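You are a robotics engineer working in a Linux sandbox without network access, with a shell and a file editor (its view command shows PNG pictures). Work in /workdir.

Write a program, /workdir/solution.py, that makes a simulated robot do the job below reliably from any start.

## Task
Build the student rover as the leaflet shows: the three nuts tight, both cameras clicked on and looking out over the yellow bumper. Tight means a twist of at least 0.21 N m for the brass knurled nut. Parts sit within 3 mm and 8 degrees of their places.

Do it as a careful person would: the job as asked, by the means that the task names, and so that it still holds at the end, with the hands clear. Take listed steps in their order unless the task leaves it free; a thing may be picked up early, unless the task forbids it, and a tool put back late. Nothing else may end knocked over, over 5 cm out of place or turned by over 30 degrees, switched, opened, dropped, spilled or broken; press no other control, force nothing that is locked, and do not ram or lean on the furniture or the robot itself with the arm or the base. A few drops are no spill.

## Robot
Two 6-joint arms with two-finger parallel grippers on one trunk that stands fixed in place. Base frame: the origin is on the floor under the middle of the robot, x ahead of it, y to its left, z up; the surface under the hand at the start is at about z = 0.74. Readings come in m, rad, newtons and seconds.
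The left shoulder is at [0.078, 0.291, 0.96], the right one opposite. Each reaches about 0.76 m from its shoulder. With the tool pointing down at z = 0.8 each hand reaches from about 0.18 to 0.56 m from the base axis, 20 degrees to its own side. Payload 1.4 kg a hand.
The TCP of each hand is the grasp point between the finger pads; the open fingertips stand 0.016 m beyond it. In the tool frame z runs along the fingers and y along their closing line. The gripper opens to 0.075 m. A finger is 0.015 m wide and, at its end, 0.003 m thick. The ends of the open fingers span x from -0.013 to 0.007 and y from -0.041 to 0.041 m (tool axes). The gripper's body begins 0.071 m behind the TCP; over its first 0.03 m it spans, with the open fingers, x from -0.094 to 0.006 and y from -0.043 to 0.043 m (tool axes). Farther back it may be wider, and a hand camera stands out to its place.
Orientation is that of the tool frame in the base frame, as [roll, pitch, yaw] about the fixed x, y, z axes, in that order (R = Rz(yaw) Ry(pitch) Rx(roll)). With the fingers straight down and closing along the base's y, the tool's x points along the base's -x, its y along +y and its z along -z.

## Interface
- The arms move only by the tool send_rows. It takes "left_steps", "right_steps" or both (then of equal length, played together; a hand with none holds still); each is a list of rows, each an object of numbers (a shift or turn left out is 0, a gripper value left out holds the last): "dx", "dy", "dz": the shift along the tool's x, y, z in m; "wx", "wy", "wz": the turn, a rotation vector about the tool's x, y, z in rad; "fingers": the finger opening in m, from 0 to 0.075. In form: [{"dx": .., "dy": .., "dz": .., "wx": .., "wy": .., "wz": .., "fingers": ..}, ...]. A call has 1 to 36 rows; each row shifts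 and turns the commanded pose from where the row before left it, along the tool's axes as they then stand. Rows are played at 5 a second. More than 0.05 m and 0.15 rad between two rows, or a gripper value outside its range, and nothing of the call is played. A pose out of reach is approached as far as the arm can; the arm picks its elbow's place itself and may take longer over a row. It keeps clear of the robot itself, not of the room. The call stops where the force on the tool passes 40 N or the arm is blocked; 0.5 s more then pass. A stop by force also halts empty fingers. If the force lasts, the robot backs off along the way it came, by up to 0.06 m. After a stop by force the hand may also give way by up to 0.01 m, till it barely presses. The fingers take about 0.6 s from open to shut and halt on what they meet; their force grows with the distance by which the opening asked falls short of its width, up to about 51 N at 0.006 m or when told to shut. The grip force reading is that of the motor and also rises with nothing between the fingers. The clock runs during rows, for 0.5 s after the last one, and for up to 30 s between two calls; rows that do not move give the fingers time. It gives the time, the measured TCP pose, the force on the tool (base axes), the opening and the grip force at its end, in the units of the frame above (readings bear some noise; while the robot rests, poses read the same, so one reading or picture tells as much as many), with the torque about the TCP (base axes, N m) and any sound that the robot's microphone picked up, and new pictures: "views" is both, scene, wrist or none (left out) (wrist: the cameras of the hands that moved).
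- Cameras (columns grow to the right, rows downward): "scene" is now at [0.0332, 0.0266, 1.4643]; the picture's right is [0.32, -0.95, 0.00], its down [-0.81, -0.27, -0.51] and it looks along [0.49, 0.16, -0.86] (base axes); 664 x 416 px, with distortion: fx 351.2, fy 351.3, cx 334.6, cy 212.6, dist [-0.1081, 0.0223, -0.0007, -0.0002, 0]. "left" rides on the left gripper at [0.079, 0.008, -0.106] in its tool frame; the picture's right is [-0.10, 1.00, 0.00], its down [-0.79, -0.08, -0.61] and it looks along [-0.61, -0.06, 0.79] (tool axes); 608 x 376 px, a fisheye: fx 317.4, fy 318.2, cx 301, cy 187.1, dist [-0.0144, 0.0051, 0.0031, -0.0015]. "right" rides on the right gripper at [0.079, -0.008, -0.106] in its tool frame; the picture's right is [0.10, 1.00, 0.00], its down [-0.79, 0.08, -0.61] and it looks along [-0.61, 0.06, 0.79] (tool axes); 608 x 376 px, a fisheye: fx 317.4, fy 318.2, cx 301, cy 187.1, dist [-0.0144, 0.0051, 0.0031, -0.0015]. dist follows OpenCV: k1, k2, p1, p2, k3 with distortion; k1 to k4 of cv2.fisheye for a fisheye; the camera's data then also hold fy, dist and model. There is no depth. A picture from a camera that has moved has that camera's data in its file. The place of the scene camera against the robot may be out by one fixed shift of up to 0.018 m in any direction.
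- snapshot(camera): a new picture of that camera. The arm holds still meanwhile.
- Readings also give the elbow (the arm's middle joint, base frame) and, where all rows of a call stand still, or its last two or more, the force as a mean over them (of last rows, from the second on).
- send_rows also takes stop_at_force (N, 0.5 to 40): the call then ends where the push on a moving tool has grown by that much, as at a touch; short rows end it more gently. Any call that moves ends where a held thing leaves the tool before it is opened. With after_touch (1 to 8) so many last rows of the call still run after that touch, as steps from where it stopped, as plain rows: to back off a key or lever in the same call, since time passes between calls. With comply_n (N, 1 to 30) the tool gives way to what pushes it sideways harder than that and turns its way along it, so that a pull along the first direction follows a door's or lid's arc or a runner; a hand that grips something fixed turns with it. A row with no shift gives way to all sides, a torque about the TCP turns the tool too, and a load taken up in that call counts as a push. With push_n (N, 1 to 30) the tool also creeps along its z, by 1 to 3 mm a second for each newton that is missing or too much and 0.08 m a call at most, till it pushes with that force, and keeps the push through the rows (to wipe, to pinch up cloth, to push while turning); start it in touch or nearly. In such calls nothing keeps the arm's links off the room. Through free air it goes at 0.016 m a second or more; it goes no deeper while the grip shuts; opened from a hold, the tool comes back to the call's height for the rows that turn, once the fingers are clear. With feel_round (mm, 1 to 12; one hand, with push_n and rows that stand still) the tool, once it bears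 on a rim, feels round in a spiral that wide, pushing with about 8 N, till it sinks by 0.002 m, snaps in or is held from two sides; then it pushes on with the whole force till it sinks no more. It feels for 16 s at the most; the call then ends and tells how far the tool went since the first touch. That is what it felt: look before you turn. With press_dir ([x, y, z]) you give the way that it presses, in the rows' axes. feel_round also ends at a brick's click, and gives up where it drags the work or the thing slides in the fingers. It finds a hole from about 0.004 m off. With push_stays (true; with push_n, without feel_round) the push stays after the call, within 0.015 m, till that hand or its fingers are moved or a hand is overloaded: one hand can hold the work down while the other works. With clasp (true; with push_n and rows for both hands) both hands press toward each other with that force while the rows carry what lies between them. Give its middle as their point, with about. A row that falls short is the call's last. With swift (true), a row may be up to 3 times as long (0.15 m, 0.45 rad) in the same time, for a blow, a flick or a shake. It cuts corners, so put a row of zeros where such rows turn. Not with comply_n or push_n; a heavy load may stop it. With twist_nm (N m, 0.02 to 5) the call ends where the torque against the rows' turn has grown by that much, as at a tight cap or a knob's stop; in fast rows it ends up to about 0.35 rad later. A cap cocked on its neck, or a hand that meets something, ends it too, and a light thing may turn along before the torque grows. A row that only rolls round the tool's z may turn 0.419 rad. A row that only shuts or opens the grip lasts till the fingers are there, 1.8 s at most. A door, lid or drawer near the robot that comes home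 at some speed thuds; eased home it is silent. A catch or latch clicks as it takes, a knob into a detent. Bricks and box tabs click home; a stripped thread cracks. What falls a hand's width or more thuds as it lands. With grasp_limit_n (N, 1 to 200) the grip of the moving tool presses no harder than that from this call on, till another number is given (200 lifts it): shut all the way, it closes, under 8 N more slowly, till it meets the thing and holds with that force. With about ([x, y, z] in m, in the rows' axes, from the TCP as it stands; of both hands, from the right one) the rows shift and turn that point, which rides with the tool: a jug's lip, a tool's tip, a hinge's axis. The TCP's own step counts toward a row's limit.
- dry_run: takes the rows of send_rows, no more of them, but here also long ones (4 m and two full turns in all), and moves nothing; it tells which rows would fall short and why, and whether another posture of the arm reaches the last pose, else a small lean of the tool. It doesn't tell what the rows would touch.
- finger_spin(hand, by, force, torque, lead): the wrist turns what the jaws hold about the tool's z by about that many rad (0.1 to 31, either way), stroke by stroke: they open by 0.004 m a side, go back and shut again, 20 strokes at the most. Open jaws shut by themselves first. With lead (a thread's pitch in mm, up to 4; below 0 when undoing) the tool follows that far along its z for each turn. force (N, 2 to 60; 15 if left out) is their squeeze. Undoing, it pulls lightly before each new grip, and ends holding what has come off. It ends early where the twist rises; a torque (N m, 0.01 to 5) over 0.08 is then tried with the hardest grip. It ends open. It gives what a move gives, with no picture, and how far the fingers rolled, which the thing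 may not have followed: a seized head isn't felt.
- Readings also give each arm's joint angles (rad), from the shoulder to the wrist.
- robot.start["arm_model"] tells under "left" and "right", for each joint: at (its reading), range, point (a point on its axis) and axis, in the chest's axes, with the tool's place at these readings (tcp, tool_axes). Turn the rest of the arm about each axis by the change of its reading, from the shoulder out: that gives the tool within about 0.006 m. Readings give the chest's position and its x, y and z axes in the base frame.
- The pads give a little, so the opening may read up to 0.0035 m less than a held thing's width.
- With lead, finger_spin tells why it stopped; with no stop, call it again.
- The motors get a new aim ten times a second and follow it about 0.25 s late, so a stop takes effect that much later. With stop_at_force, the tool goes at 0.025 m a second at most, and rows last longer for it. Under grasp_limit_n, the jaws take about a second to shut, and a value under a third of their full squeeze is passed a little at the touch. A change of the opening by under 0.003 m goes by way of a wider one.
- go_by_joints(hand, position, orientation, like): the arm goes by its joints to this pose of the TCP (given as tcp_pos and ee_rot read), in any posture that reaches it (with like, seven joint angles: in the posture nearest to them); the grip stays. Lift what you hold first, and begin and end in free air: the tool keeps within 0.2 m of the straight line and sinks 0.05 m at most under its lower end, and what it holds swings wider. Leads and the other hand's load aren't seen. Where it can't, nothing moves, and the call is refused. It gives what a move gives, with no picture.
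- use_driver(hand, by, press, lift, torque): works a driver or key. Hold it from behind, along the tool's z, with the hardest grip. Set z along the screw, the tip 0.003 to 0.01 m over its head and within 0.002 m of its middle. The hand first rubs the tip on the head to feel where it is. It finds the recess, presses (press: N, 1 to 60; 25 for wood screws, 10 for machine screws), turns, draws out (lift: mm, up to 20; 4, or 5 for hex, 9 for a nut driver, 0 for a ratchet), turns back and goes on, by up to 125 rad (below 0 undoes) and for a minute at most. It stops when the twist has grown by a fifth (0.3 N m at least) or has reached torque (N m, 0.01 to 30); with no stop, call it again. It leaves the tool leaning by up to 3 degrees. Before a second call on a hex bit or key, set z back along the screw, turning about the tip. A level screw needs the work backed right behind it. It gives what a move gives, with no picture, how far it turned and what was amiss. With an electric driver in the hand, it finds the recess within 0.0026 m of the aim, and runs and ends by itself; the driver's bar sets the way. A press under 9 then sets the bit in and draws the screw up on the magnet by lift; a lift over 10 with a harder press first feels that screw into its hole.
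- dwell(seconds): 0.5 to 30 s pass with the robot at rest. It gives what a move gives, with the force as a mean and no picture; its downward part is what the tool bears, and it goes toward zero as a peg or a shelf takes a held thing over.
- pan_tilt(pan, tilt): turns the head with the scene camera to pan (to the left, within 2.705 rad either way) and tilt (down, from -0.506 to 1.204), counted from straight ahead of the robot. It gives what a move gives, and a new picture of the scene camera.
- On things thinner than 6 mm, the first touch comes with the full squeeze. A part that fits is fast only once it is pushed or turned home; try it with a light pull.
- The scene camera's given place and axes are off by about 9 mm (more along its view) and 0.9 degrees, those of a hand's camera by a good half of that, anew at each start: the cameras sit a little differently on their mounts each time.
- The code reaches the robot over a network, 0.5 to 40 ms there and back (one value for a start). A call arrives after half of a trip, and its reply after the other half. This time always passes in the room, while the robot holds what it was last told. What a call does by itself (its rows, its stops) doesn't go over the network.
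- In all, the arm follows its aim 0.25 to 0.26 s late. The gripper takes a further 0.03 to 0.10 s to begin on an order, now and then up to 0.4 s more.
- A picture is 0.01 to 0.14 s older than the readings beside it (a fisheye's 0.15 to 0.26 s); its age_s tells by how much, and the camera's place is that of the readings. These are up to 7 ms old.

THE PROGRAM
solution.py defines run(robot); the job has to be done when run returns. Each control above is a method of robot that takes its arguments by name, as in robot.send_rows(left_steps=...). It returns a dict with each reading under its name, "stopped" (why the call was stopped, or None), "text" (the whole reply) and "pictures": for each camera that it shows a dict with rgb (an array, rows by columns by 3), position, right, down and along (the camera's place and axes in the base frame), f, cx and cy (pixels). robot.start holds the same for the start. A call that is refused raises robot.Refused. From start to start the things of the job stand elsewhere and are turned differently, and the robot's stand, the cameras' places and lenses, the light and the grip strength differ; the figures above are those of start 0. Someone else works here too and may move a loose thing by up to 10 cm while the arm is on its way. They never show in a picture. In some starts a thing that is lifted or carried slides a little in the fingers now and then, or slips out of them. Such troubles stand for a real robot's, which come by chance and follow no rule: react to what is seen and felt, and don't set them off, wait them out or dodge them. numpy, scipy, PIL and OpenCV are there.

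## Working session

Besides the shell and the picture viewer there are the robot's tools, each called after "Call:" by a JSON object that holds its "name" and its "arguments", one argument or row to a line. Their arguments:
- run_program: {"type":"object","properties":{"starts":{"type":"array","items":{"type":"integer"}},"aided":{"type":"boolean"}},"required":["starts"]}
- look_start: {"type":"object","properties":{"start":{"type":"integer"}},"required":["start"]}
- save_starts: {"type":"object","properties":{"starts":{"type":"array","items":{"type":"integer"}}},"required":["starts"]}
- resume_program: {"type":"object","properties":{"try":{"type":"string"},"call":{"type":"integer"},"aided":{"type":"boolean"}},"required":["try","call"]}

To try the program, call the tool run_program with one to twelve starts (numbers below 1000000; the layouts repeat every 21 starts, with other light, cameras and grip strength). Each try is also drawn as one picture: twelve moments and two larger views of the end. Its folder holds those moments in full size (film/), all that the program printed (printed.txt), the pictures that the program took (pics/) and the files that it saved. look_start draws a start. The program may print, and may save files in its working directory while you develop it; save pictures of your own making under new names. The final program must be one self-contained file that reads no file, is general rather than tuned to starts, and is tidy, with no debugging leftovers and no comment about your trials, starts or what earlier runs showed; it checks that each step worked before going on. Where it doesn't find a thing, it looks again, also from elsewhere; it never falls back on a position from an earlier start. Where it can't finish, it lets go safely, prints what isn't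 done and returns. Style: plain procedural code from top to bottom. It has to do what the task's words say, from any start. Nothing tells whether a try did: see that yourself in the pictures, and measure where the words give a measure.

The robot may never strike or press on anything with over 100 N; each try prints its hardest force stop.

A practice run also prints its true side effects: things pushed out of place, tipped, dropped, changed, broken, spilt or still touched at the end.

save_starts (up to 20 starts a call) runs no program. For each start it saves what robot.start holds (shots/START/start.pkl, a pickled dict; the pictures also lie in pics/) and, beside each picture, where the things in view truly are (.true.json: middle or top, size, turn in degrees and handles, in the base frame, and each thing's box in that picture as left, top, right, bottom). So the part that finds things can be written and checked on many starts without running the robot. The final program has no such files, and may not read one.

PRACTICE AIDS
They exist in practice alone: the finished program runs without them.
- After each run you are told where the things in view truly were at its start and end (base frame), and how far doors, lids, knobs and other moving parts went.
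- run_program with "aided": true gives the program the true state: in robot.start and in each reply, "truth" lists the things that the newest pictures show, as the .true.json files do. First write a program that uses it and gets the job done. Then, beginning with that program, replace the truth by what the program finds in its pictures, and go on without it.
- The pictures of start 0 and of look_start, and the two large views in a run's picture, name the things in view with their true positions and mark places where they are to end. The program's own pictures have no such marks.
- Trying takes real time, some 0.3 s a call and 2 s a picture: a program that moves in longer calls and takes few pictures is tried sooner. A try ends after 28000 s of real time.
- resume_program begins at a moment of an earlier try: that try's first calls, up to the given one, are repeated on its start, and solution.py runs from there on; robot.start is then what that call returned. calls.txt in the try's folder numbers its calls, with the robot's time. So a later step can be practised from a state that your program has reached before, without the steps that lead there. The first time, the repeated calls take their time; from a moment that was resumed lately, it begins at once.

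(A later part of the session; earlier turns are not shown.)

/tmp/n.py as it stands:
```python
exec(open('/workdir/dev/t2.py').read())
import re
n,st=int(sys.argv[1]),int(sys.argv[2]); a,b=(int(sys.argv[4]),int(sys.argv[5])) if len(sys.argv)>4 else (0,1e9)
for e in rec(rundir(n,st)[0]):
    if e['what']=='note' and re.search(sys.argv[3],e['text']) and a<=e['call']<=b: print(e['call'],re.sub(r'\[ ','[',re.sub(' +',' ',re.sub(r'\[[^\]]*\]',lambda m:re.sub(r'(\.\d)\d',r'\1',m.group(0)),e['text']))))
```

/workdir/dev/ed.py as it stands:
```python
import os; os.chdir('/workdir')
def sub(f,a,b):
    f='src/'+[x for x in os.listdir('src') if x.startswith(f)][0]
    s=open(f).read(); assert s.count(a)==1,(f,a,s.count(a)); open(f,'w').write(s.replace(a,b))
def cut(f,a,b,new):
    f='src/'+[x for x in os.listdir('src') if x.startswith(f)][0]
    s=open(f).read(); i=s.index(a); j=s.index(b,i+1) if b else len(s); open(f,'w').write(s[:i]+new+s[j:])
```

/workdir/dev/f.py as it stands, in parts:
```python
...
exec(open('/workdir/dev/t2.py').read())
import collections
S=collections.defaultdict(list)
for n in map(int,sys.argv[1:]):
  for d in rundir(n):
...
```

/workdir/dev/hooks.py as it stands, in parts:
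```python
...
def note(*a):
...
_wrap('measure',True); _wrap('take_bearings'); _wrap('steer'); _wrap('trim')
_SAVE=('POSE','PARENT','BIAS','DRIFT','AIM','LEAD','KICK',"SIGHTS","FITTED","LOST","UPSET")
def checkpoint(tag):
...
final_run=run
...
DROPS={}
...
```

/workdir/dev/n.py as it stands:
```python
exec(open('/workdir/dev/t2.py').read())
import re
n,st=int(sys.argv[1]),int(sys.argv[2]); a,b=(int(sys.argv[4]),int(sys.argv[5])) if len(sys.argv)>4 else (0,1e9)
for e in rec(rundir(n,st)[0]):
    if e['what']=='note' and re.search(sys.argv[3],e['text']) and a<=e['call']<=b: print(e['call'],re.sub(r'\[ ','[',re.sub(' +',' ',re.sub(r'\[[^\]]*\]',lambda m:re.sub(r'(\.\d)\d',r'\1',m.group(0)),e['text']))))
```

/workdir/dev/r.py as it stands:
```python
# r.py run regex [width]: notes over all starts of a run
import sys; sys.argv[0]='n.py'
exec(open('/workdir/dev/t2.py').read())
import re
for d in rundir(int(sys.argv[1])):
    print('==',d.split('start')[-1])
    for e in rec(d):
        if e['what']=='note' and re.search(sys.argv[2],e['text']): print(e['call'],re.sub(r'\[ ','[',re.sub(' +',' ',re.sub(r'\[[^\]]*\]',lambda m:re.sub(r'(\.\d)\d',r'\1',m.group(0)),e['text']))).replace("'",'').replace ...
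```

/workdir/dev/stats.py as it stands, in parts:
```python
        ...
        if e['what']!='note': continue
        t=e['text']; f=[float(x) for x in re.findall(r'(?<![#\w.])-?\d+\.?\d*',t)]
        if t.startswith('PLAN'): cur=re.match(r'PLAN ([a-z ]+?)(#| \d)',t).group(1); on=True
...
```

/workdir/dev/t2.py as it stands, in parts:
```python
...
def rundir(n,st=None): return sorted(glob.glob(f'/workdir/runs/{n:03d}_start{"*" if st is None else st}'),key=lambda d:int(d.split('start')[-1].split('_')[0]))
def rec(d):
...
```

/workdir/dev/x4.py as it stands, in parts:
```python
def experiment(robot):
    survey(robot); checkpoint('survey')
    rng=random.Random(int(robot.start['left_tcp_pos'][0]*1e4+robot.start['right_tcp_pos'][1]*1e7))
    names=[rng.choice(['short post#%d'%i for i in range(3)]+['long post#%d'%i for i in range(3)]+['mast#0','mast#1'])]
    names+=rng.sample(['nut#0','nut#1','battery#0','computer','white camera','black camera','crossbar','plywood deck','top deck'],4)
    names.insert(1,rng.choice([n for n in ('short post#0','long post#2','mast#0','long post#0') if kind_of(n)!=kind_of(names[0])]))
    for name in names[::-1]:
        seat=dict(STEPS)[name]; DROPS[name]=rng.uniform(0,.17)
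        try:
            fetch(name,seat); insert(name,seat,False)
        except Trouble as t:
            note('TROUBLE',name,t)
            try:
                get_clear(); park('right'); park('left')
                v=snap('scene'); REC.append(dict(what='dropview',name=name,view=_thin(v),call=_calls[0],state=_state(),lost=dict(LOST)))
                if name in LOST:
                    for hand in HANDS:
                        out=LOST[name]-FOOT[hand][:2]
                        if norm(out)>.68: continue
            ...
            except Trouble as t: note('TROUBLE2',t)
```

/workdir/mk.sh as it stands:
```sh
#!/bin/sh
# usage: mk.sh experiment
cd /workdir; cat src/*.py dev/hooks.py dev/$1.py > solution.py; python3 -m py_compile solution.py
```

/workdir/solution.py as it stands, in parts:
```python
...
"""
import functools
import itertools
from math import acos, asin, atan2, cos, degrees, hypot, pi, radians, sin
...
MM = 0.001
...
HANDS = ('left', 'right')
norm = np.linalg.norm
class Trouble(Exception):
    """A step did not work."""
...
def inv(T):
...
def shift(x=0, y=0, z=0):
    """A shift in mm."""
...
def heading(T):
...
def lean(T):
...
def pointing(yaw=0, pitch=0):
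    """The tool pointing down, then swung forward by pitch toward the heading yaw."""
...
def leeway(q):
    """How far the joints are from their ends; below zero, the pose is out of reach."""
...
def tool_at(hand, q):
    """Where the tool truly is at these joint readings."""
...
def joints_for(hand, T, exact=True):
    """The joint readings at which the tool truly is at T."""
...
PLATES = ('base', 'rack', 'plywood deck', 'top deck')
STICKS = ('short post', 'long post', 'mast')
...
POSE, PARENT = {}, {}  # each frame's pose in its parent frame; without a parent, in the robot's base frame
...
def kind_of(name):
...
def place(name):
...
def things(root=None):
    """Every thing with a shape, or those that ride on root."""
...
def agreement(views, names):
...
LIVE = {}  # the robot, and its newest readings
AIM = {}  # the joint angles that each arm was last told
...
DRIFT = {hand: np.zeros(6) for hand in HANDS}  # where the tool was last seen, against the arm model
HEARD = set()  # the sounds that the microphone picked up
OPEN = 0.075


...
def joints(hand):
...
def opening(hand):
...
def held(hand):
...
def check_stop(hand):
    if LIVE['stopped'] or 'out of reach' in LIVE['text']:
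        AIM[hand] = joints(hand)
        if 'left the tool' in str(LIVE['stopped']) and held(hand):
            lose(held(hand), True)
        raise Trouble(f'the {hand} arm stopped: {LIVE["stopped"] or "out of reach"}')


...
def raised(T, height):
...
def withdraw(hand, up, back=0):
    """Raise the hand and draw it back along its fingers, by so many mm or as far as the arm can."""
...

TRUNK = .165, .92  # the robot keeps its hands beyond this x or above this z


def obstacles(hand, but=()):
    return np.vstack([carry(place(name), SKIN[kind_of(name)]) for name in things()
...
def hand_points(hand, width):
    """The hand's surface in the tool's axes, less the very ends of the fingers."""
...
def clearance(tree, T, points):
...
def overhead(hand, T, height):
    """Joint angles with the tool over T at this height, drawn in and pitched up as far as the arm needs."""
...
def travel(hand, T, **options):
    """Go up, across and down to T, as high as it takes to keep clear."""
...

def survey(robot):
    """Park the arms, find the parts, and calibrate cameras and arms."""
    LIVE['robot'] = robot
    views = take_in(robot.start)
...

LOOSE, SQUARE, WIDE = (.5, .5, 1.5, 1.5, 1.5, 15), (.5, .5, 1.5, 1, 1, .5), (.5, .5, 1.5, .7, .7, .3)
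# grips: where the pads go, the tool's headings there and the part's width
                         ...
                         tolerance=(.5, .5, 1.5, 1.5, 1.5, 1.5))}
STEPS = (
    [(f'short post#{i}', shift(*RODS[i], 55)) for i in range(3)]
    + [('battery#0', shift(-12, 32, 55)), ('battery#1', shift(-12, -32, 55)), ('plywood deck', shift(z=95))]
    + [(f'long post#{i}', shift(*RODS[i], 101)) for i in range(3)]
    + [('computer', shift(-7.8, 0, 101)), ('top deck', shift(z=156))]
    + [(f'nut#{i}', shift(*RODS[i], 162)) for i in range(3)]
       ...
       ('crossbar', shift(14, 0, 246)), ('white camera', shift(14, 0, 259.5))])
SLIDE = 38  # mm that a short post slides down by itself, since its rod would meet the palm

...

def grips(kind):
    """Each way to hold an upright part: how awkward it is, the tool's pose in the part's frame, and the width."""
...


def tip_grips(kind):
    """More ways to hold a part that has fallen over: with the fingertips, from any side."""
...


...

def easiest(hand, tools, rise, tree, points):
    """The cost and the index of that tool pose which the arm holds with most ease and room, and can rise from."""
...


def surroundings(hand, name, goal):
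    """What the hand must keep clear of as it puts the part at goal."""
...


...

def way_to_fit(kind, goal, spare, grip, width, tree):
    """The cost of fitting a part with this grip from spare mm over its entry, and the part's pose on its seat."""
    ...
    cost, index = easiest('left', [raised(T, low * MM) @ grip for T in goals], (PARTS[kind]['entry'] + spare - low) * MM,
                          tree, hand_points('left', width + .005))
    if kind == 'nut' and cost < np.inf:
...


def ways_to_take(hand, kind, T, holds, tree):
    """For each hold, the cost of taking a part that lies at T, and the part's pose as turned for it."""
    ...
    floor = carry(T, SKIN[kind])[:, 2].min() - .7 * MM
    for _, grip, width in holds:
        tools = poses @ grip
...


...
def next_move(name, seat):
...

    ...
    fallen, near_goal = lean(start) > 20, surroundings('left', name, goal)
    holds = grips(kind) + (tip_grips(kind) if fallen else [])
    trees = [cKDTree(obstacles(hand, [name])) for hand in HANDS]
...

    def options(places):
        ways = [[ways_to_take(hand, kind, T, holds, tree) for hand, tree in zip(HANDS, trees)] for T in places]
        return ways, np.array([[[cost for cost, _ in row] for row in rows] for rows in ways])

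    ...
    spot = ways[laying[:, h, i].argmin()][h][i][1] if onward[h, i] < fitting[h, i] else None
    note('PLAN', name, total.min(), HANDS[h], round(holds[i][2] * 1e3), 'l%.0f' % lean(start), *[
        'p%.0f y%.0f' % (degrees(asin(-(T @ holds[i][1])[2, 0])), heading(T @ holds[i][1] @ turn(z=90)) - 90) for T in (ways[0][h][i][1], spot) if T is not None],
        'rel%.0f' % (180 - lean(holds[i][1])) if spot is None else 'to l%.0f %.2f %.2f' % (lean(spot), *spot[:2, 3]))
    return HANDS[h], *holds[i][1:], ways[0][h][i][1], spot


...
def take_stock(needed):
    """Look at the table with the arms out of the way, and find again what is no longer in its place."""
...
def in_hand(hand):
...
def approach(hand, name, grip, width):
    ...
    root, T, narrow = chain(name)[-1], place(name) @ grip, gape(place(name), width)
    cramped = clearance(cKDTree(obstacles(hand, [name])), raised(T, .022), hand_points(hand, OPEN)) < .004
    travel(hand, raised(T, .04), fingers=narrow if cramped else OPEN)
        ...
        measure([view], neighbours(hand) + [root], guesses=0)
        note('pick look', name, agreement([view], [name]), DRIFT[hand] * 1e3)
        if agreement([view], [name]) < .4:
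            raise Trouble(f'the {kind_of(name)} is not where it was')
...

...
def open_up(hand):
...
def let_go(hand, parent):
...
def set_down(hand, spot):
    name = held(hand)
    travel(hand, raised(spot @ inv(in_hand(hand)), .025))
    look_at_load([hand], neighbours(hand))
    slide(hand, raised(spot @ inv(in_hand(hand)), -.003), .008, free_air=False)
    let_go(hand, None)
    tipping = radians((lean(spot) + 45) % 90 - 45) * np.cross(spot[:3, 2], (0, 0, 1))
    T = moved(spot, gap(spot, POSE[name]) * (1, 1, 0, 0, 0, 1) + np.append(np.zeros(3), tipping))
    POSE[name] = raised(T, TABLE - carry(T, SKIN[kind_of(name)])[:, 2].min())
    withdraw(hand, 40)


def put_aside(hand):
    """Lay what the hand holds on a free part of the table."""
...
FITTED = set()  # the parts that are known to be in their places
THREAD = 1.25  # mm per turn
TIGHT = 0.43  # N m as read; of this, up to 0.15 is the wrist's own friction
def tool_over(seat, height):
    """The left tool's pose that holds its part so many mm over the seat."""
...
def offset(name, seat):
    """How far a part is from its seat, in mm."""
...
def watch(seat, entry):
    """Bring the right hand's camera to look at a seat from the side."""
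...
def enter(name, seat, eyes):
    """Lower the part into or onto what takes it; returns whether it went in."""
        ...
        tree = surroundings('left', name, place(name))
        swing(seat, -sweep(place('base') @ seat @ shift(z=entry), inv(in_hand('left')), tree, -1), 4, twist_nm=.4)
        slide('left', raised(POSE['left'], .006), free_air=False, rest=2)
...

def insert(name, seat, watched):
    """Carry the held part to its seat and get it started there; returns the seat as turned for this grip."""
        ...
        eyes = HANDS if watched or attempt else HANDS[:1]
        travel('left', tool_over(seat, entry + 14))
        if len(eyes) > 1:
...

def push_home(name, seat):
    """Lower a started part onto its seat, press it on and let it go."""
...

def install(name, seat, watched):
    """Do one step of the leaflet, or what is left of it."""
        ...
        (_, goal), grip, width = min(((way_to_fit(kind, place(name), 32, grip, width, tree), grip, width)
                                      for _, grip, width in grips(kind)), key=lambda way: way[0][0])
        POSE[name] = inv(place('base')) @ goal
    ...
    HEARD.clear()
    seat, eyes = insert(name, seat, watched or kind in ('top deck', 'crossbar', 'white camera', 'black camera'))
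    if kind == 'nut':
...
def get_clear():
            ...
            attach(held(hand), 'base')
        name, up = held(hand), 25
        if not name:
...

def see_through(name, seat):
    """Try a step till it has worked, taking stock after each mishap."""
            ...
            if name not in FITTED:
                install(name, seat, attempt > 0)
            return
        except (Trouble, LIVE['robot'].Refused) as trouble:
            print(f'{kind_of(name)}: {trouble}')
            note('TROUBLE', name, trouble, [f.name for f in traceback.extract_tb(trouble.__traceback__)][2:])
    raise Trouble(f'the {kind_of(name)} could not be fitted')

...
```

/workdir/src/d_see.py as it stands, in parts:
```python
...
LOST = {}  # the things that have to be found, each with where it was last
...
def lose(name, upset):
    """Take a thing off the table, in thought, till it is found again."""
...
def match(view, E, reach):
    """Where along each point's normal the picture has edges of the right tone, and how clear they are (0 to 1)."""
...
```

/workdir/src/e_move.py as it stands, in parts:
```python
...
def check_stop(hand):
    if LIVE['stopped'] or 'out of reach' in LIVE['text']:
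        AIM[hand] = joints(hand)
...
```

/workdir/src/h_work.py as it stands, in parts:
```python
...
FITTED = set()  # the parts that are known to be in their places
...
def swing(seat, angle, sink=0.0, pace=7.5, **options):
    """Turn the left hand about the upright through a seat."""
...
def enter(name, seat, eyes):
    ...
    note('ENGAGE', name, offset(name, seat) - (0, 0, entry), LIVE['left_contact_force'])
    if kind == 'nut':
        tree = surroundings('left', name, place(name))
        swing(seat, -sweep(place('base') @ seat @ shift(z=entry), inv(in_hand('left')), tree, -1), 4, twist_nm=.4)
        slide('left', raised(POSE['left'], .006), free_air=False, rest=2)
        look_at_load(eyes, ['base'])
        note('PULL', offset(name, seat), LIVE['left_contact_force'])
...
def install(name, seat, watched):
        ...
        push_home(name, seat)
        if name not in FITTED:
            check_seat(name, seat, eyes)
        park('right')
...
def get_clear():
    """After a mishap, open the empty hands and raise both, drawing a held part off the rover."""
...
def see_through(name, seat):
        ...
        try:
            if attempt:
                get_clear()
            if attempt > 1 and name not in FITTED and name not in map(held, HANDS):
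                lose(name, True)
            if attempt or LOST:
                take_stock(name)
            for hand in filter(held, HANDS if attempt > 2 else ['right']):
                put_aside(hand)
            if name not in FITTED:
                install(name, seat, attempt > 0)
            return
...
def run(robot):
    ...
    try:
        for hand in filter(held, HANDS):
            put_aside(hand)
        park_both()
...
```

```bash
cd /workdir && cat dev/t2.py && cat > /tmp/q.py <<'E'
import sys; sys.argv[0]='n.py'
exec(open('/workdir/dev/t2.py').read())
import re,collections
C=collections.Counter()
for n in (21,22,23):
  for d in rundir(n):
    for e in rec(d):
        if e['what']=='call':
            r=e['reply']
            if r.get('stopped') or 'out of reach' in r['text'] or 'body' in r['text']:
                print(n,d[-3:],e['call'],r.get('stopped'),'|',re.sub(r'\s+',' ',r['text'])[:260], r['left_tcp_pos'])
E
python3 /tmp/q.py
```

```text
# offline tools on top of src/
import glob,pickle,time,json,sys,os
for _f in sorted(glob.glob('/workdir/src/*.py')): exec(compile(open(_f).read(),_f,'exec'))
np.set_printoptions(suppress=True,linewidth=200,precision=2)
def mont(ims,n,out='/tmp/m.png',s=1):
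    ims=[cv2.resize(np.ascontiguousarray(i),None,fx=s,fy=s,interpolation=cv2.INTER_CUBIC if s>1 else cv2.INTER_AREA) for i in ims]
    H=max(i.shape[0] for i in ims);W=max(i.shape[1] for i in ims)
    ims=[np.pad(i,((0,H-i.shape[0]),(0,W-i.shape[1]),(0,0))) for i in ims]
    while len(ims)%n: ims.append(ims[0]*0)
    cv2.imwrite(out,np.vstack([np.hstack(ims[i:i+n]) for i in range(0,len(ims),n)])[:,:,::-1])
def lab(im,t):
    im=np.ascontiguousarray(im).copy(); cv2.putText(im,str(t),(5,18),0,.55,(255,0,255),2); return im
def overlay(view,names,s=3,crop=True,gam=.7,pad=15,draw=True):
    im=cv2.resize((255*(view['rgb']/255.)**gam).astype(np.uint8),None,fx=s,fy=s,interpolation=cv2.INTER_CUBIC)
    E=edges(view,names)
    if E:
        w,c=match(view,E,2); k=(c*np.exp(-w**2/2)).argmax(1); w,c=w[range(len(k)),k],c[range(len(k)),k]
        if draw:
          for uv,ww,cc in zip(E['uv'],w,c):
            cv2.circle(im,tuple((((uv+.5)*s-.5)*16).round().astype(int)),12,(0,255,0) if cc>.2 and abs(ww)<.8 else (255,0,0),-1,cv2.LINE_AA,4)
    if crop is True and E:
        a=(np.maximum(E['uv'].min(0)-pad,0)*s).astype(int); b=((E['uv'].max(0)+pad)*s).astype(int); im=im[a[1]:b[1],a[0]:b[0]]
    elif crop is not False and crop is not True:
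        uv=project(view,carry(inv(place(view['frame'])),crop)); a=(np.maximum(uv-pad,0)*s).astype(int); b=(np.maximum(uv+pad,5)*s).astype(int); im=im[a[1]:b[1],a[0]:b[0]]
        if im.size==0: im=np.zeros((9,9,3),np.uint8)
    return im[::-1,::-1] if view['model']=='fisheye' else im
def scat(series,title='',W=300,H=260,xl=None,yl=None):
    im=np.full((H,W,3),255,np.uint8); al=np.vstack([np.c_[x,y] for x,y in series])
    xl=xl or (al[:,0].min(),al[:,0].max()); yl=yl or (al[:,1].min(),al[:,1].max())
    f=lambda x,y:(int(10+(x-xl[0])/(xl[1]-xl[0]+1e-9)*(W-20)),int(H-20-(y-yl[0])/(yl[1]-yl[0]+1e-9)*(H-40)))
    cv2.line(im,f(xl[0],0),f(xl[1],0),(180,)*3);cv2.line(im,f(0,yl[0]),f(0,yl[1]),(180,)*3)
    for (x,y),c in zip(series,[(255,0,0),(0,0,255),(0,160,0),(200,120,0),(160,0,160),(0,160,160)]*5):
        for a,b in zip(x,y): cv2.circle(im,f(a,b),2,c,-1)
    cv2.putText(im,f'{title} x{xl[0]:.3g}..{xl[1]:.3g} y{yl[0]:.3g}..{yl[1]:.3g}',(2,12),0,.4,(0,0,0)); im[:,-1]=0; im[-1]=0
    return im
def given(p): return pose(Rotation.from_matrix(np.array([p['right'],p['down'],p['along']]).T).as_matrix(),p['position'])
KIND={'round drive base':'base','blue battery pack':'battery','short black post':'short post','long silver post':'long post','plywood deck':'plywood deck','mini computer':'computer','black top deck':'top deck','mast rod':'mast','red crossbar':'crossbar','brass knurled nut':'nut'}
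def truth_poses(truth):
    return [(KIND.get(t['name'],t['name']),standing(*t['centre'][:2],t.get('yaw',-90)+90,t['foot_top_z'][0])@shift(-4.5 if 'deck' in t['name'] else 0)) for t in truth]
def rundir(n,st=None): return sorted(glob.glob(f'/workdir/runs/{n:03d}_start{"*" if st is None else st}'),key=lambda d:int(d.split('start')[-1].split('_')[0]))
def rec(d):
    R=pickle.load(open(d+'/rec.pkl','rb'))
    for e in R: e['dir']=d
    return R
def setstate(s):
    for k,v in s.items(): globals()[k].clear(); globals()[k].update(v)
def fatten(v,d):
    cam=v['frame'].split()[0]; fs=glob.glob(f'{d}/pics/*_{cam}.png'); off=_OFF.get(d,0)
    for f in sorted(fs,key=lambda f:abs(int(os.path.basename(f).split('_')[0])-v['call']-off)):
        im=cv2.imread(f)[...,::-1]
        if int(im.astype(np.int64).sum())==v['sum']:
            _OFF[d]=int(os.path.basename(f).split('_')[0])-v['call']; return as_view(dict(v,rgb=im),cam)
_OFF={}
def views_of(e): return [fatten(v,e['dir']) for v in e['args'][0]]
def notes(d,pat=''):
    for e in rec(d):
        if e['what']=='note' and pat in e['text']: print(e['call'],e['t'],e['text'])
def note(*a): print(*a)
U=np.array([1e3]*3+[57.3]*3)
if os.path.exists('/tmp/m.png') and 'n.py' not in sys.argv[0]: os.remove('/tmp/m.png')
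21 100 834 stopped in row 18 (left hand): the torque grew by the amount asked; the commanded pose is now the measured one | time_s: 1250.7 left_tcp_pos: [0.4388, 0.1739, 0.9322] left_ee_rot: [3.075, 0.085, 0.862] left_contact_force: [0.3, -0.7, -0.3] left_ft_torque: [0.26, 0.38, 0.0] left_width: 0.0266 left_gripper_force: 58.8 left_joint angles: [0.382, 0.41, 0.0, 1.508, 1.187, 1.4 [0.4388, 0.1739, 0.9322]
21 100 840 stopped in row 26 (left hand): the arm was blocked; the commanded pose is now the measured one | time_s: 1263.0 left_tcp_pos: [0.4123, 0.4318, 0.9971] left_ee_rot: [3.091, 0.468, -2.939] left_contact_force: [-0.6, 1.1, -6.5] left_ft_torque: [-0.21, 0.33, 0.0] left_width: 0.0266 left_gripper_force: 59.4 left_joint angles: [-0.349, 0.131, 0.0, 1.642, 0.899, [0.4123, 0.4318, 0.9971]
21 100 846 stopped in row 7 (left hand): the arm was blocked; the commanded pose is now the measured one | time_s: 1271.7 left_tcp_pos: [0.4135, 0.4322, 0.9955] left_ee_rot: [3.133, 0.431, -2.873] left_contact_force: [-1.3, 0.6, -6.9] left_ft_torque: [-0.3, 0.22, -0.06] left_width: 0.0266 left_gripper_force: 58.7 left_joint angles: [-0.361, 0.173, 0.0, 1.59, 0.949, [0.4135, 0.4322, 0.9955]
21 100 852 stopped in row 7 (left hand): the arm was blocked; the commanded pose is now the measured one | time_s: 1280.6 left_tcp_pos: [0.4132, 0.4366, 0.9934] left_ee_rot: [3.133, 0.438, -2.836] left_contact_force: [-3.3, 0.9, -7.0] left_ft_torque: [-0.28, 0.27, -0.04] left_width: 0.0266 left_gripper_force: 59.1 left_joint angles: [-0.37, 0.169, 0.0, 1.604, 0.93, [0.4132, 0.4366, 0.9934]
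21 100 858 stopped in row 7 (left hand): the arm was blocked; the commanded pose is now the measured one | time_s: 1289.4 left_tcp_pos: [0.4124, 0.4422, 0.9941] left_ee_rot: [3.138, 0.447, -2.812] left_contact_force: [-2.9, 0.8, -7.1] left_ft_torque: [-0.25, 0.22, -0.07] left_width: 0.0263 left_gripper_force: 59.6 left_joint angles: [-0.386, 0.166, 0.0, 1.607, 0.92 [0.4124, 0.4422, 0.9941]
21 100 864 stopped in row 7 (left hand): the arm was blocked; the commanded pose is now the measured one | time_s: 1298.3 left_tcp_pos: [0.4109, 0.4454, 0.9941] left_ee_rot: [3.136, 0.457, -2.801] left_contact_force: [-2.8, 0.3, -7.5] left_ft_torque: [-0.28, 0.24, -0.06] left_width: 0.0263 left_gripper_force: 59.0 left_joint angles: [-0.396, 0.157, 0.0, 1.621, 0.90 [0.4109, 0.4454, 0.9941]
21 100 865 stopped in row 10 (left hand): the arm was blocked; the commanded pose is now the measured one | time_s: 1301.1 left_tcp_pos: [0.5121, 0.4538, 0.9312] left_ee_rot: [3.133, 0.963, -2.796] left_contact_force: [4.8, 0.6, -2.1] left_ft_torque: [-0.06, 0.32, 0.01] left_width: 0.026 left_gripper_force: 59.0 left_joint angles: [-0.318, 0.229, 0.0, 2.046, -0.096, [0.5121, 0.4538, 0.9312]
21 101 558 stopped in row 12 (left hand): the torque grew by the amount asked; the commanded pose is now the measured one | time_s: 772.1 left_tcp_pos: [0.528, 0.2027, 0.9321] left_ee_rot: [3.107, 0.265, 1.777] left_contact_force: [0.2, 0.3, 0.7] left_ft_torque: [0.01, 0.58, -0.02] left_width: 0.0267 left_gripper_force: 56.6 left_joint angles: [0.208, 0.817, 0.0, 0.85, 1.335, 1.342 [0.528, 0.2027, 0.9321]
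21 101 567 stopped in row 11 (left hand): the arm was blocked; the commanded pose is now the measured one | time_s: 787.7 left_tcp_pos: [0.484, 0.3435, 0.9344] left_ee_rot: [3.102, 0.211, 2.63] left_contact_force: [-7.0, 5.1, -5.0] left_ft_torque: [-0.71, 0.32, 0.05] left_width: 0.0267 left_gripper_force: 57.0 left_joint angles: [-0.079, 0.569, 0.0, 1.257, 1.117, 1. [0.484, 0.3435, 0.9344]
21 101 573 stopped in row 8 (left hand): the arm was blocked; the commanded pose is now the measured one | time_s: 797.0 left_tcp_pos: [0.4578, 0.3898, 0.9372] left_ee_rot: [3.086, 0.251, 2.997] left_contact_force: [-4.5, 5.2, -6.4] left_ft_torque: [-0.93, 0.28, 0.13] left_width: 0.0264 left_gripper_force: 57.2 left_joint angles: [-0.201, 0.452, 0.0, 1.426, 1.007,  [0.4578, 0.3898, 0.9372]
21 101 579 stopped in row 8 (left hand): the arm was blocked; the commanded pose is now the measured one | time_s: 806.1 left_tcp_pos: [0.4459, 0.4036, 0.9657] left_ee_rot: [3.138, 0.367, -3.004] left_contact_force: [2.9, 1.6, -2.1] left_ft_torque: [0.05, 0.11, 0.06] left_width: 0.0 left_gripper_force: 44.0 left_joint angles: [-0.265, 0.319, 0.0, 1.511, 0.948, 1.52 [0.4459, 0.4036, 0.9657]
21 108 212 stopped in row 2 (left hand): the held thing left the tool; the commanded pose is now the measured one | time_s: 301.0 left_tcp_pos: [0.3377, 0.4898, 0.8061] left_ee_rot: [3.138, 0.108, -1.588] left_contact_force: [1.3, 0.7, 1.2] left_ft_torque: [-0.06, 0.06, -0.02] left_width: 0.0 left_gripper_force: 40.7 left_joint angles: [-0.658, 0.475, 0.0, 1.946, 0.654, 1.6 [0.3377, 0.4898, 0.8061]
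23 102 106 None | time_s: 144.4 left_tcp_pos: [0.3112, 0.2801, 0.7993] left_ee_rot: [3.136, 0.545, -2.861] left_contact_force: [4.3, -2.9, -2.0] left_ft_torque: [0.03, 0.04, 0.06] left_width: 0.0065 left_gripper_force: 49.8 left_joint angles: [0.166, -0.031, 0.0, 2.723, -0.049, [0.3112, 0.2801, 0.7993]
23 105 258 None | time_s: 331.4 left_tcp_pos: [0.3137, 0.304, 0.7992] left_ee_rot: [-3.131, 0.547, 3.091] left_contact_force: [4.2, -1.6, -2.1] left_ft_torque: [0.01, 0.06, 0.08] left_width: 0.0064 left_gripper_force: 51.4 left_joint angles: [-0.04, -0.044, 0.0, 2.747, -0.105,  [0.3137, 0.304, 0.7992]
```

```bash
cd /workdir && cat > /tmp/q.py <<'E'
import sys; sys.argv[0]='n.py'
exec(open('/workdir/dev/t2.py').read())
import re,collections
C=collections.Counter()
for n in (20,21,22,23):
  for d in rundir(n):
    for e in rec(d):
        if e['what']=='call':
            for l in e['reply']['text'].split('\n'):
                if not re.match(r'(time_s|left_|right_|chest|head)',l): C[re.sub(r'-?\d+\.?\d*','N',l)[:300]]+=1
for k,v in C.most_common(40): print(v,k)
E
python3 /tmp/q.py
```

```text
11528 left joints allow a turn about the tool's z of: [N, N]
1001 right joints allow a turn about the tool's z of: [N, N]
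411 stops so far: N
28 heard: thud
20 heard: snap
9 stopped in row N (left hand): the arm was blocked; the commanded pose is now the measured one
3 heard: thud, thud
2 stopped in row N (left hand): the torque grew by the amount asked; the commanded pose is now the measured one
2 left hand out of reach, approached as far as the arm can: row N (row N: the arm would meet the robot's body; short by N m and N rad)
1 stopped in row N (left hand): the held thing left the tool; the commanded pose is now the measured one
```

```bash
cd /workdir && cat > /tmp/e.py <<'E'
exec(open('/workdir/dev/ed.py').read())
sub('a',"import functools\n","import collections\nimport functools\n")
# grips with depth
cut('g',"LOOSE, SQUARE, WIDE","STEPS = (",'''def holds(points, headings, width, depth=10, steepest=60):
    """Ways to hold an upright part, with one of its points lying so deep beyond the TCP.

    Each tells how awkward it is, the tool's pose in the part's frame, and the width between the fingers.
    """
    return [(hypot(*point[:2]) / 40 + (width > 60) + 2 * (width < 10),
             shift(*point) @ pointing(yaw, pitch) @ shift(z=-depth), width * MM)
            for point in points for yaw in headings for pitch in range(-40, steepest + 1, 5)]


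LOOSE, SQUARE, WIDE = (.5, .5, 1.5, 1.5, 1.5, 15), (.5, .5, 1.5, 1, 1, .5), (.5, .5, 1.5, .7, .7, .3)
# entry: how high over its seat the part first meets the rover; tolerance: how well it is lined up there
PARTS = {
    'short post': dict(entry=116, tolerance=LOOSE, holds=holds([(0, 0, 18)], [0], 15.6)),
    'long post': dict(entry=70, tolerance=LOOSE, holds=holds([(0, 0, 28)], [0], 15.6)),
    'mast': dict(entry=12, tolerance=LOOSE, holds=holds([(0, 0, 48)], [0], 12.6)),
    'nut': dict(entry=8, tolerance=LOOSE, holds=holds([(0, 0, 11)], [0], 27)),
    'battery': dict(entry=11, tolerance=SQUARE,
                    holds=holds([(x, 0, 20) for x in (-18, 0, 10, 18)], [0], 34) + holds([(0, 0, 20)], [90], 66)),
    'computer': dict(entry=11, tolerance=SQUARE, holds=holds([(0, y, 20) for y in (0, 15, -15)], [90, -90], 48)),
    'plywood deck': dict(entry=76, tolerance=WIDE,
                         holds=holds([(-7.8, 0, 14)], [90, -90], 55) + holds([(-7.8, 38.9, 15), (-7.8, -38.9, 15)], [0], 3)),
    'top deck': dict(entry=15, tolerance=WIDE, holds=holds([(14, 40, 15), (14, -40, 15)], range(-90, 91, 15), 20)),
    'black camera': dict(entry=6.4, tolerance=SQUARE, holds=holds([(0, 0, 17)], [90, -90], 24)),
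    'crossbar': dict(entry=12, tolerance=SQUARE, holds=holds([(0, y, 9) for y in (0, 15, -15)], [90], 20)
                     + holds([(0, 0, 31.7)], range(-45, 46, 15), 8, depth=1, steepest=35)),
    'white camera': dict(entry=10, tolerance=(.5, .5, 1.5, 1.5, 1.5, 1.5),
                         holds=holds([(0, 0, 22)], [0], 44) + holds([(0, 0, 22)], [90, -90], 26))}
''')
cut('g',"def grips(kind):","def tip_grips","")
sub('g',"def tip_grips(kind):","def tip_holds(kind):")
cut('g',"def easiest(","def surroundings",'''def easiest(hand, tools, rise, tree, points, caution=1.0):
    """The cost and the index of that tool pose which the arm holds with most ease and room, and can rise from."""
    costs, best = [], (np.inf, 0)
    for index, T in enumerate(tools):
        low = joints_for(hand, T, False)
        if leeway(low) > .08 * caution:
            margin = min(min(leeway(q), q[2] - .5) for q in (low, joints_for(hand, raised(T, rise), False)))
            slant = .5 * ((180 - lean(T)) / 45) ** 2 + (T[2, 1] / .15) ** 2
            if margin > .08 * caution:
                costs.append((3 * max(0, .35 - margin) + .5 * abs(low[4]) + .2 * abs(low[5]) + slant, index))
    for cost, index in sorted(costs):
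        if cost < best[0]:
            free = clearance(tree, tools[index], points)
            if free > .0035 * caution:
                best = min(best, (cost + (.008 / free) ** 2, index), key=lambda one: one[0])
    return best


''')
sub('g',"def way_to_fit(kind, goal, spare, grip, width, tree):","def way_to_fit(kind, goal, spare, grip, width, tree, caution=1.0):")
sub('g',"tree, hand_points('left', width + .005))","tree, hand_points('left', width + .005), caution)")
cut('g',"    holds = grips(kind) +","    def options",'''    usual = PARTS[kind]['holds']
    choice = usual + (tip_holds(kind) if fallen else [])
    trees = [cKDTree(obstacles(hand, [name])) for hand in HANDS]
    variety = np.random.default_rng(MISHAPS[name]).random(len(choice)) * max(0, MISHAPS[name] - 1)
    awkward, fitting = [hold[0] for hold in choice] + variety, np.full((2, len(choice)), np.inf)
    for i, (_, grip, width) in enumerate(choice if kind in STICKS else usual):
        fitting[0, i] = way_to_fit(kind, goal, 12, grip, width, near_goal)[0]

''')
sub('g',"ways_to_take(hand, kind, T, holds, tree) for hand","ways_to_take(hand, kind, T, choice, tree) for hand")
sub('g',"def ways_to_take(hand, kind, T, holds, tree):","def ways_to_take(hand, kind, T, choice, tree):")
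sub('g',"    for _, grip, width in holds:","    for _, grip, width in choice:")
sub('g',"round(holds[i][2] * 1e3)","round(choice[i][2] * 1e3)")
sub('g',"(degrees(asin(-(T @ holds[i][1])[2, 0])), heading(T @ holds[i][1] @","(degrees(asin(-(T @ choice[i][1])[2, 0])), heading(T @ choice[i][1] @")
sub('g',"lean(holds[i][1])","lean(choice[i][1])")
sub('g',"*holds[i][1:]","*choice[i][1:]")
sub('g',"SLIDE = 38","MISHAPS = collections.Counter()  # how often each step has gone wrong\nSLIDE = 38")
sub('h',"for _, grip, width in grips(kind))","for _, grip, width in PARTS[kind]['holds'])")
# trunk
sub('e',"TRUNK = .165, .92  # the robot keeps its hands beyond this x or above this z\n\n\n","")
sub('e',"OPEN = 0.075\n","TRUNK = [.172, .92]  # the robot keeps its hands beyond this x or above this z\nOPEN = 0.075\n")
sub('e',"""        AIM[hand] = joints(hand)
        if 'left the tool'""","""        AIM[hand] = joints(hand)
        TRUNK[0] += .005 * ("robot's body" in LIVE['text'])
        if 'left the tool'""")
# approach
sub('h',"""        note('pick look', name, agreement([view], [name]), DRIFT[hand] * 1e3)
        if agreement([view], [name]) < .4:""","""        note('pick look', name, agreement([view], [name]), agreement([view], things(root)), DRIFT[hand] * 1e3)
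        if agreement([view], [name]) < .25 or agreement([view], things(root)) < sure:""")
sub('h',"""    cramped = clearance""","""    sure = .25 if kind_of(name) == 'nut' else .33 if MISHAPS[name] else .5 if root in PLATES else .6
    cramped = clearance""")
# insert
sub('h',"tree, -1), 4, twist_nm=.4)","tree, -1), 4)")
cut('h',"def insert(","def push_home",'''def draw_off(name, seat):
    """Raise the held part till it is clear of the rover; if it is caught there, leave it rather than drag the rover."""
    before, up = POSE['left'][2, 3], PARTS[kind_of(name)]['entry'] + 2 - offset(name, seat)[2]
    withdraw('left', 12)
    note('draw off', (POSE['left'][2, 3] - before) * 1e3)
    if POSE['left'][2, 3] < before + 4 * MM:
        let_go('left', 'base')
        raise Trouble(f'the {kind_of(name)} has caught')
    withdraw('left', max(2, up))


def insert(name, seat):
    """Carry the held part to its seat and get it started there.

    Returns the seat as turned for this grip, and the hands whose cameras look at it.
    """
    kind, entry, goal = kind_of(name), PARTS[kind_of(name)]['entry'], place('base') @ seat
    tree = surroundings('left', name, goal)
    cost, goal = way_to_fit(kind, goal, 8, inv(in_hand('left')), opening('left') - .003, tree, caution=.45)
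    note('insert', cost)
    if cost == np.inf:
        put_aside('left')
        raise Trouble(f'the {kind} sat badly in the fingers')
    seat = inv(place('base')) @ goal
    for attempt in range(3):
        eyes = HANDS if attempt or MISHAPS[name] or kind in WATCHED else HANDS[:1]
        travel('left', tool_at('left', overhead('left', tool_over(seat, entry + 14))))
        if len(eyes) > 1:
            watch(seat, entry)
        if enter(name, seat, eyes):
            return seat, eyes
        draw_off(name, seat)
    raise Trouble(f'the {kind} did not go in')


''')
sub('h',"        travel('left', tool_at('left', overhead('left', tool_over(seat, entry + 14))))","        travel('left', tool_over(seat, entry + 14))")
sub('h',"THREAD = 1.25","WATCHED = ('top deck', 'black camera', 'crossbar', 'white camera')  # these hide their seats from the left hand\nTHREAD = 1.25")
sub('h',"insert(name, seat, watched or kind in ('top deck', 'crossbar', 'white camera', 'black camera'))","insert(name, seat)")
sub('h',"def install(name, seat, watched):","def install(name, seat):")
sub('h',"install(name, seat, attempt > 0)","install(name, seat)")
cut('h',"        name, up = held(hand), 25","def see_through",'''        name = held(hand)
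        if not name:
            open_up(hand)
        if name and hand == 'left' and norm(offset(name, dict(STEPS)[name])[:2]) < 8:
            draw_off(name, dict(STEPS)[name])
        elif POSE[hand][2, 3] < 1.08:
            withdraw(hand, 25)


''')
sub('h',"""            print(f'{kind_of(name)}: {trouble}')
""","""            print(f'{kind_of(name)}: {trouble}')
            MISHAPS[name] += 1
""")
sub('h',"""        survey(robot)
""","""        survey(robot)
        take_stock(None)
""")
E
python3 /tmp/e.py && ./mk.sh x1 && python3 dev/lint.py solution.py | grep -E "undefined|unused"; sed -i 's/"FITTED","LOST","UPSET")/"FITTED","LOST","UPSET","MISHAPS")/' dev/hooks.py; python3 dev/r.py 21 'PULL|ENGAGE nut' 90 | head -80
```

```text
unused local oblong a
unused local oblong b
unused local oblong x
unused local oblong y
unused local oblong r
unused local turned x
unused local turned y
unused local turned n
unused local rounded_box a
unused local rounded_box b
unused local rounded_box z0
unused local rounded_box z1
unused local rounded_box r
unused local tray a
unused local tray b
unused local tray x
unused local tray y
unused local things root
unused local sightings soft
unused local sightings rate
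unused local rests body
unused local obstacles hand
unused local obstacles but
unused local travel run
unused local measure guesses
unused local measure steady
unused local recognise spot
unused local recognise middle
unused local recognise floor
unused local misses offsets
unused local take_bearings correction
unused local holds headings
unused local holds width
unused local holds depth
unused local holds steepest
unused local options T
unused local look_at point
unused local look_at yaw
unused local look_at distance
unused local watch y
unused local swing sink
unused local swing axis
unused local swing start
undefined {'_t0'}
unused {'skin', 'random', 'restore'}
== 100
500 ENGAGE nut#0 [1.0 0.2 -0.9] [5.1, -1.4, 11.1]
503 PULL [0.4 -0.2 6.8] [-12.2, 1.3, -6.4]
664 ENGAGE nut#1 [1.5 0.2 -0.8] [0.3, 0.3, 9.4]
667 PULL [0.7 -0.3 6.8] [0.1, 0.6, -9.1]
833 ENGAGE nut#2 [1.4 0.0 -0.8] [2.8, -2.0, 11.4]
== 101
557 ENGAGE nut#0 [1.8 -0.5 -0.9] [5.5, -1.3, 14.2]
875 ENGAGE nut#1 [0.3 -0.4 -8.6] [-1.2, -1.5, 2.4]
879 PULL [0.3 0.3 4.4] [0.1, 0.9, -3.5]
== 102
538 ENGAGE nut#0 [1.1 0.3 -0.8 ] [3.8, -0.3, 10.2]
541 PULL [0.7 0.4 6.9] [-12.1, 1.3, -5.9]
742 ENGAGE nut#1 [0.2 0.0 -1.0] [3.2, 0.0, 8.0]
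745 PULL [0.2 -0.8 5.9] [-5.5, 1.5, -10.6]
914 ENGAGE nut#2 [0.4 -0.0 -0.2] [2.0, -0.6, 7.2]
917 PULL [0.5 -0.1 7.6] [-6.0, 2.9, -7.3]
== 103
547 ENGAGE nut#0 [0.3 0.6 -0.4] [2.9, 0.0, 8.5]
550 PULL [0.3 0.8 7.4] [-12.7, -0.9, -4.9]
768 ENGAGE nut#1 [-0.2 0.1 -0.9] [4.6, 0.1, 9.4]
771 PULL [-0.8 0.5 7.3] [-12.0, -0.2, -9.5]
935 ENGAGE nut#2 [-0.1 0.0 -0.9] [4.4, -1.9, 9.4]
938 PULL [-0.6 -0.4 6.4] [-11.0, 2.9, -6.4]
== 104
534 ENGAGE nut#0 [0.6 0.0 -0.6] [3.2, -0.9, 14.2]
537 PULL [0.2 0.0 7.1] [-13.5, 1.1, -5.7]
724 ENGAGE nut#1 [0.8 0.4 -1.7] [2.9, 0.6, 10.3]
727 PULL [-0.2 0. 6.5] [-1.1, -0.3, -8.1]
887 ENGAGE nut#2 [0.3 0.3 -0.7] [4.2, -1.9, 9.1]
890 PULL [-0.0 0.3 7.3 ] [-6.8, 2.1, -7.0]
== 105
523 ENGAGE nut#0 [-0.9 0.6 -0.2] [3.4, -0.8, 7.9]
526 PULL [-0.4 1.4 7.9 ] [-12.5, 0.2, -6.1]
693 ENGAGE nut#1 [0.6 0.4 -1.9 ] [1.9, 0.4, 9.2]
696 PULL [-0.4 -0.3 6.1] [-7.6, 2.1, -10.8]
875 ENGAGE nut#2 [-0.0 0.3 -0.6] [6.1, -2.8, 10.5]
878 PULL [-0.1 0.4 7.6] [-4.8, 1.8, -6.5]
== 106
530 ENGAGE nut#0 [0.1 -0.2 -0.6 ] [0.5, 0.0, 7.9]
533 PULL [0.0 -0.0 7.3] [-13.1, -1.1, -5.9]
726 ENGAGE nut#1 [1.2 0.3 -2.0] [-0.4, -0.7, 8.0]
729 PULL [-0.6 -0.9 5.7] [-8.1, -0.3, -8.4]
882 ENGAGE nut#2 [0.2 0.2 -0.9] [3.3, -1.4, 10.1]
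885 PULL [-0.6 0.3 7.5 ] [-11.1, 2.5, -8.4]
== 107
585 ENGAGE nut#0 [-0.2 0.4 -0.2] [0.3, -0.4, 7.2]
589 PULL [0.2 0.9 7.5] [-10.7, -0.5, -3.9]
785 ENGAGE nut#1 [1.5 0.4 -1.3] [1.1, 1.2, 9.8]
788 PULL [0.4 -0.5 6.0] [-5.9, 0.0, -8.1]
940 ENGAGE nut#2 [0.4 0.0 -0.7] [3.4, -1.5, 10.0]
943 PULL [-0.3 -0.4 6.6] [-9.5, 2.8, -4.3]
== 108
524 ENGAGE nut#0 [0.4 0.5 -0.8] [4.6, -0.4, 9.1]
527 PULL [0.1 0.7 7.2] [-3.2, 0.2, -1.1]
716 ENGAGE nut#1 [0.5 0.2 -1.3] [5.0, -0.2, 10.0]
719 PULL [-0.4 -0.1 6.2] [-8.5, -1.2, -8.3]
865 ENGAGE nut#2 [-0.0 0.2 -0.8 ] [2.4, -0.9, 8.3]
868 PULL [-0.6 0.0 7.1] [-5.7, 1.9, -7.8]
== 109
502 ENGAGE nut#0 [-0.2 0.3 -0.4] [3.2, 0.0, 9.0]
505 PULL [-0.1 0.5 7.3] [-12.8, 0.9, -4.8]
706 ENGAGE nut#1 [0.2 0.4 -1.1] [5.1, -0.7, 11.2]
709 PULL [-0.4 0.4 7.0] [-7.6, -0.1, -8.3]
861 ENGAGE nut#2 [-0.0 0.4 -0.8] [3.9, -1.2, 9.6]
864 PULL [-0.6 -0.0 7.0] [-4.5, 0.0, -6.5]
== 110
599 ENGAGE nut#0 [0.3 -0.0 -0.4] [5.8, -0.6, 9.6]
602 PULL [0.4 -0.0 7.3] [-11.2, -0.1, -4.2]
783 ENGAGE nut#1 [0.9 0.2 -0.2] [2.5, -0.8, 10.8]
786 PULL [1.1 -0.0 7.2] [-6.5, 0.8, -11.5]
916 ENGAGE nut#2 [1.3 -0.0 -0.7] [6.7, -1.6, 9.3]
919 PULL [1.1 -0.2 7.5 ] [-8.8, 3.4, -8.0]
== 111
525 ENGAGE nut#0 [0.0 0.3 -0.5] [5.4, -0.7, 10.3]
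528 PULL [0.0 0.4 7.3] [-11.3, 0.3, -5.1]
701 ENGAGE nut#1 [0.5 0.2 -1.2] [4.5, 0.1, 12.2]
704 PULL [-0.5 -0.0 6.4] [-8.7, 0.2, -8.8]
847 ENGAGE nut#2 [0.5 0.0 -1.2] [4.8, -1.9, 12.1]
850 PULL [-0.7 -0.0 7.1] [-5.8, 1.4, -6.2]
```

```bash
cd /workdir && cat > /tmp/e.py <<'E'
exec(open('/workdir/dev/ed.py').read())
sub('h',"""        let_go('left', 'base')
        raise Trouble(f'the {kind_of(name)} has caught')
    withdraw('left', max(2, up))
""","""        let_go('left', 'base')
        up = 25
    withdraw('left', max(2, up))
""")
sub('h',"""        draw_off(name, seat)
    raise""","""        draw_off(name, seat)
        if not held('left'):
            break
    raise""")
sub('h',"""    if kind == 'nut':
        tree = surroundings('left', name, place(name))
        swing(""","""    if kind == 'nut':
        if offset(name, seat)[2] < entry / 2:
            return False
        tree = surroundings('left', name, place(name))
        swing(""")
cut('h',"            if attempt:\n                get_clear()","            if name not in FITTED:\n                install",'''            if attempt:
                get_clear()
            for hand in filter(held, HANDS if attempt > 1 else ['right']):
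                take_stock(None)
                put_aside(hand)
            if attempt > 1 and name not in FITTED:
                lose(name, True)
            if attempt or LOST:
                take_stock(name)
''')
sub('h',"""    try:
        for hand in filter(held, HANDS):""","""    try:
        if len(FITTED) < len(STEPS):
            get_clear()
        for hand in filter(held, HANDS):""")
E
python3 /tmp/e.py && cat > dev/x6.py <<'E'
def experiment(robot):
    r=random.Random(int(abs(robot.start['left_tcp_pos'][2])*1e4)+int(robot.start['pictures']['scene']['rgb'].sum()))
    names=[n for n,_ in STEPS]
    for n in r.sample(names,3): DROPS[n]=r.uniform(.01,.3)
    note('DROPS',DROPS)
    final_run(robot)
E
./mk.sh x6
```

```text
(no output)
```

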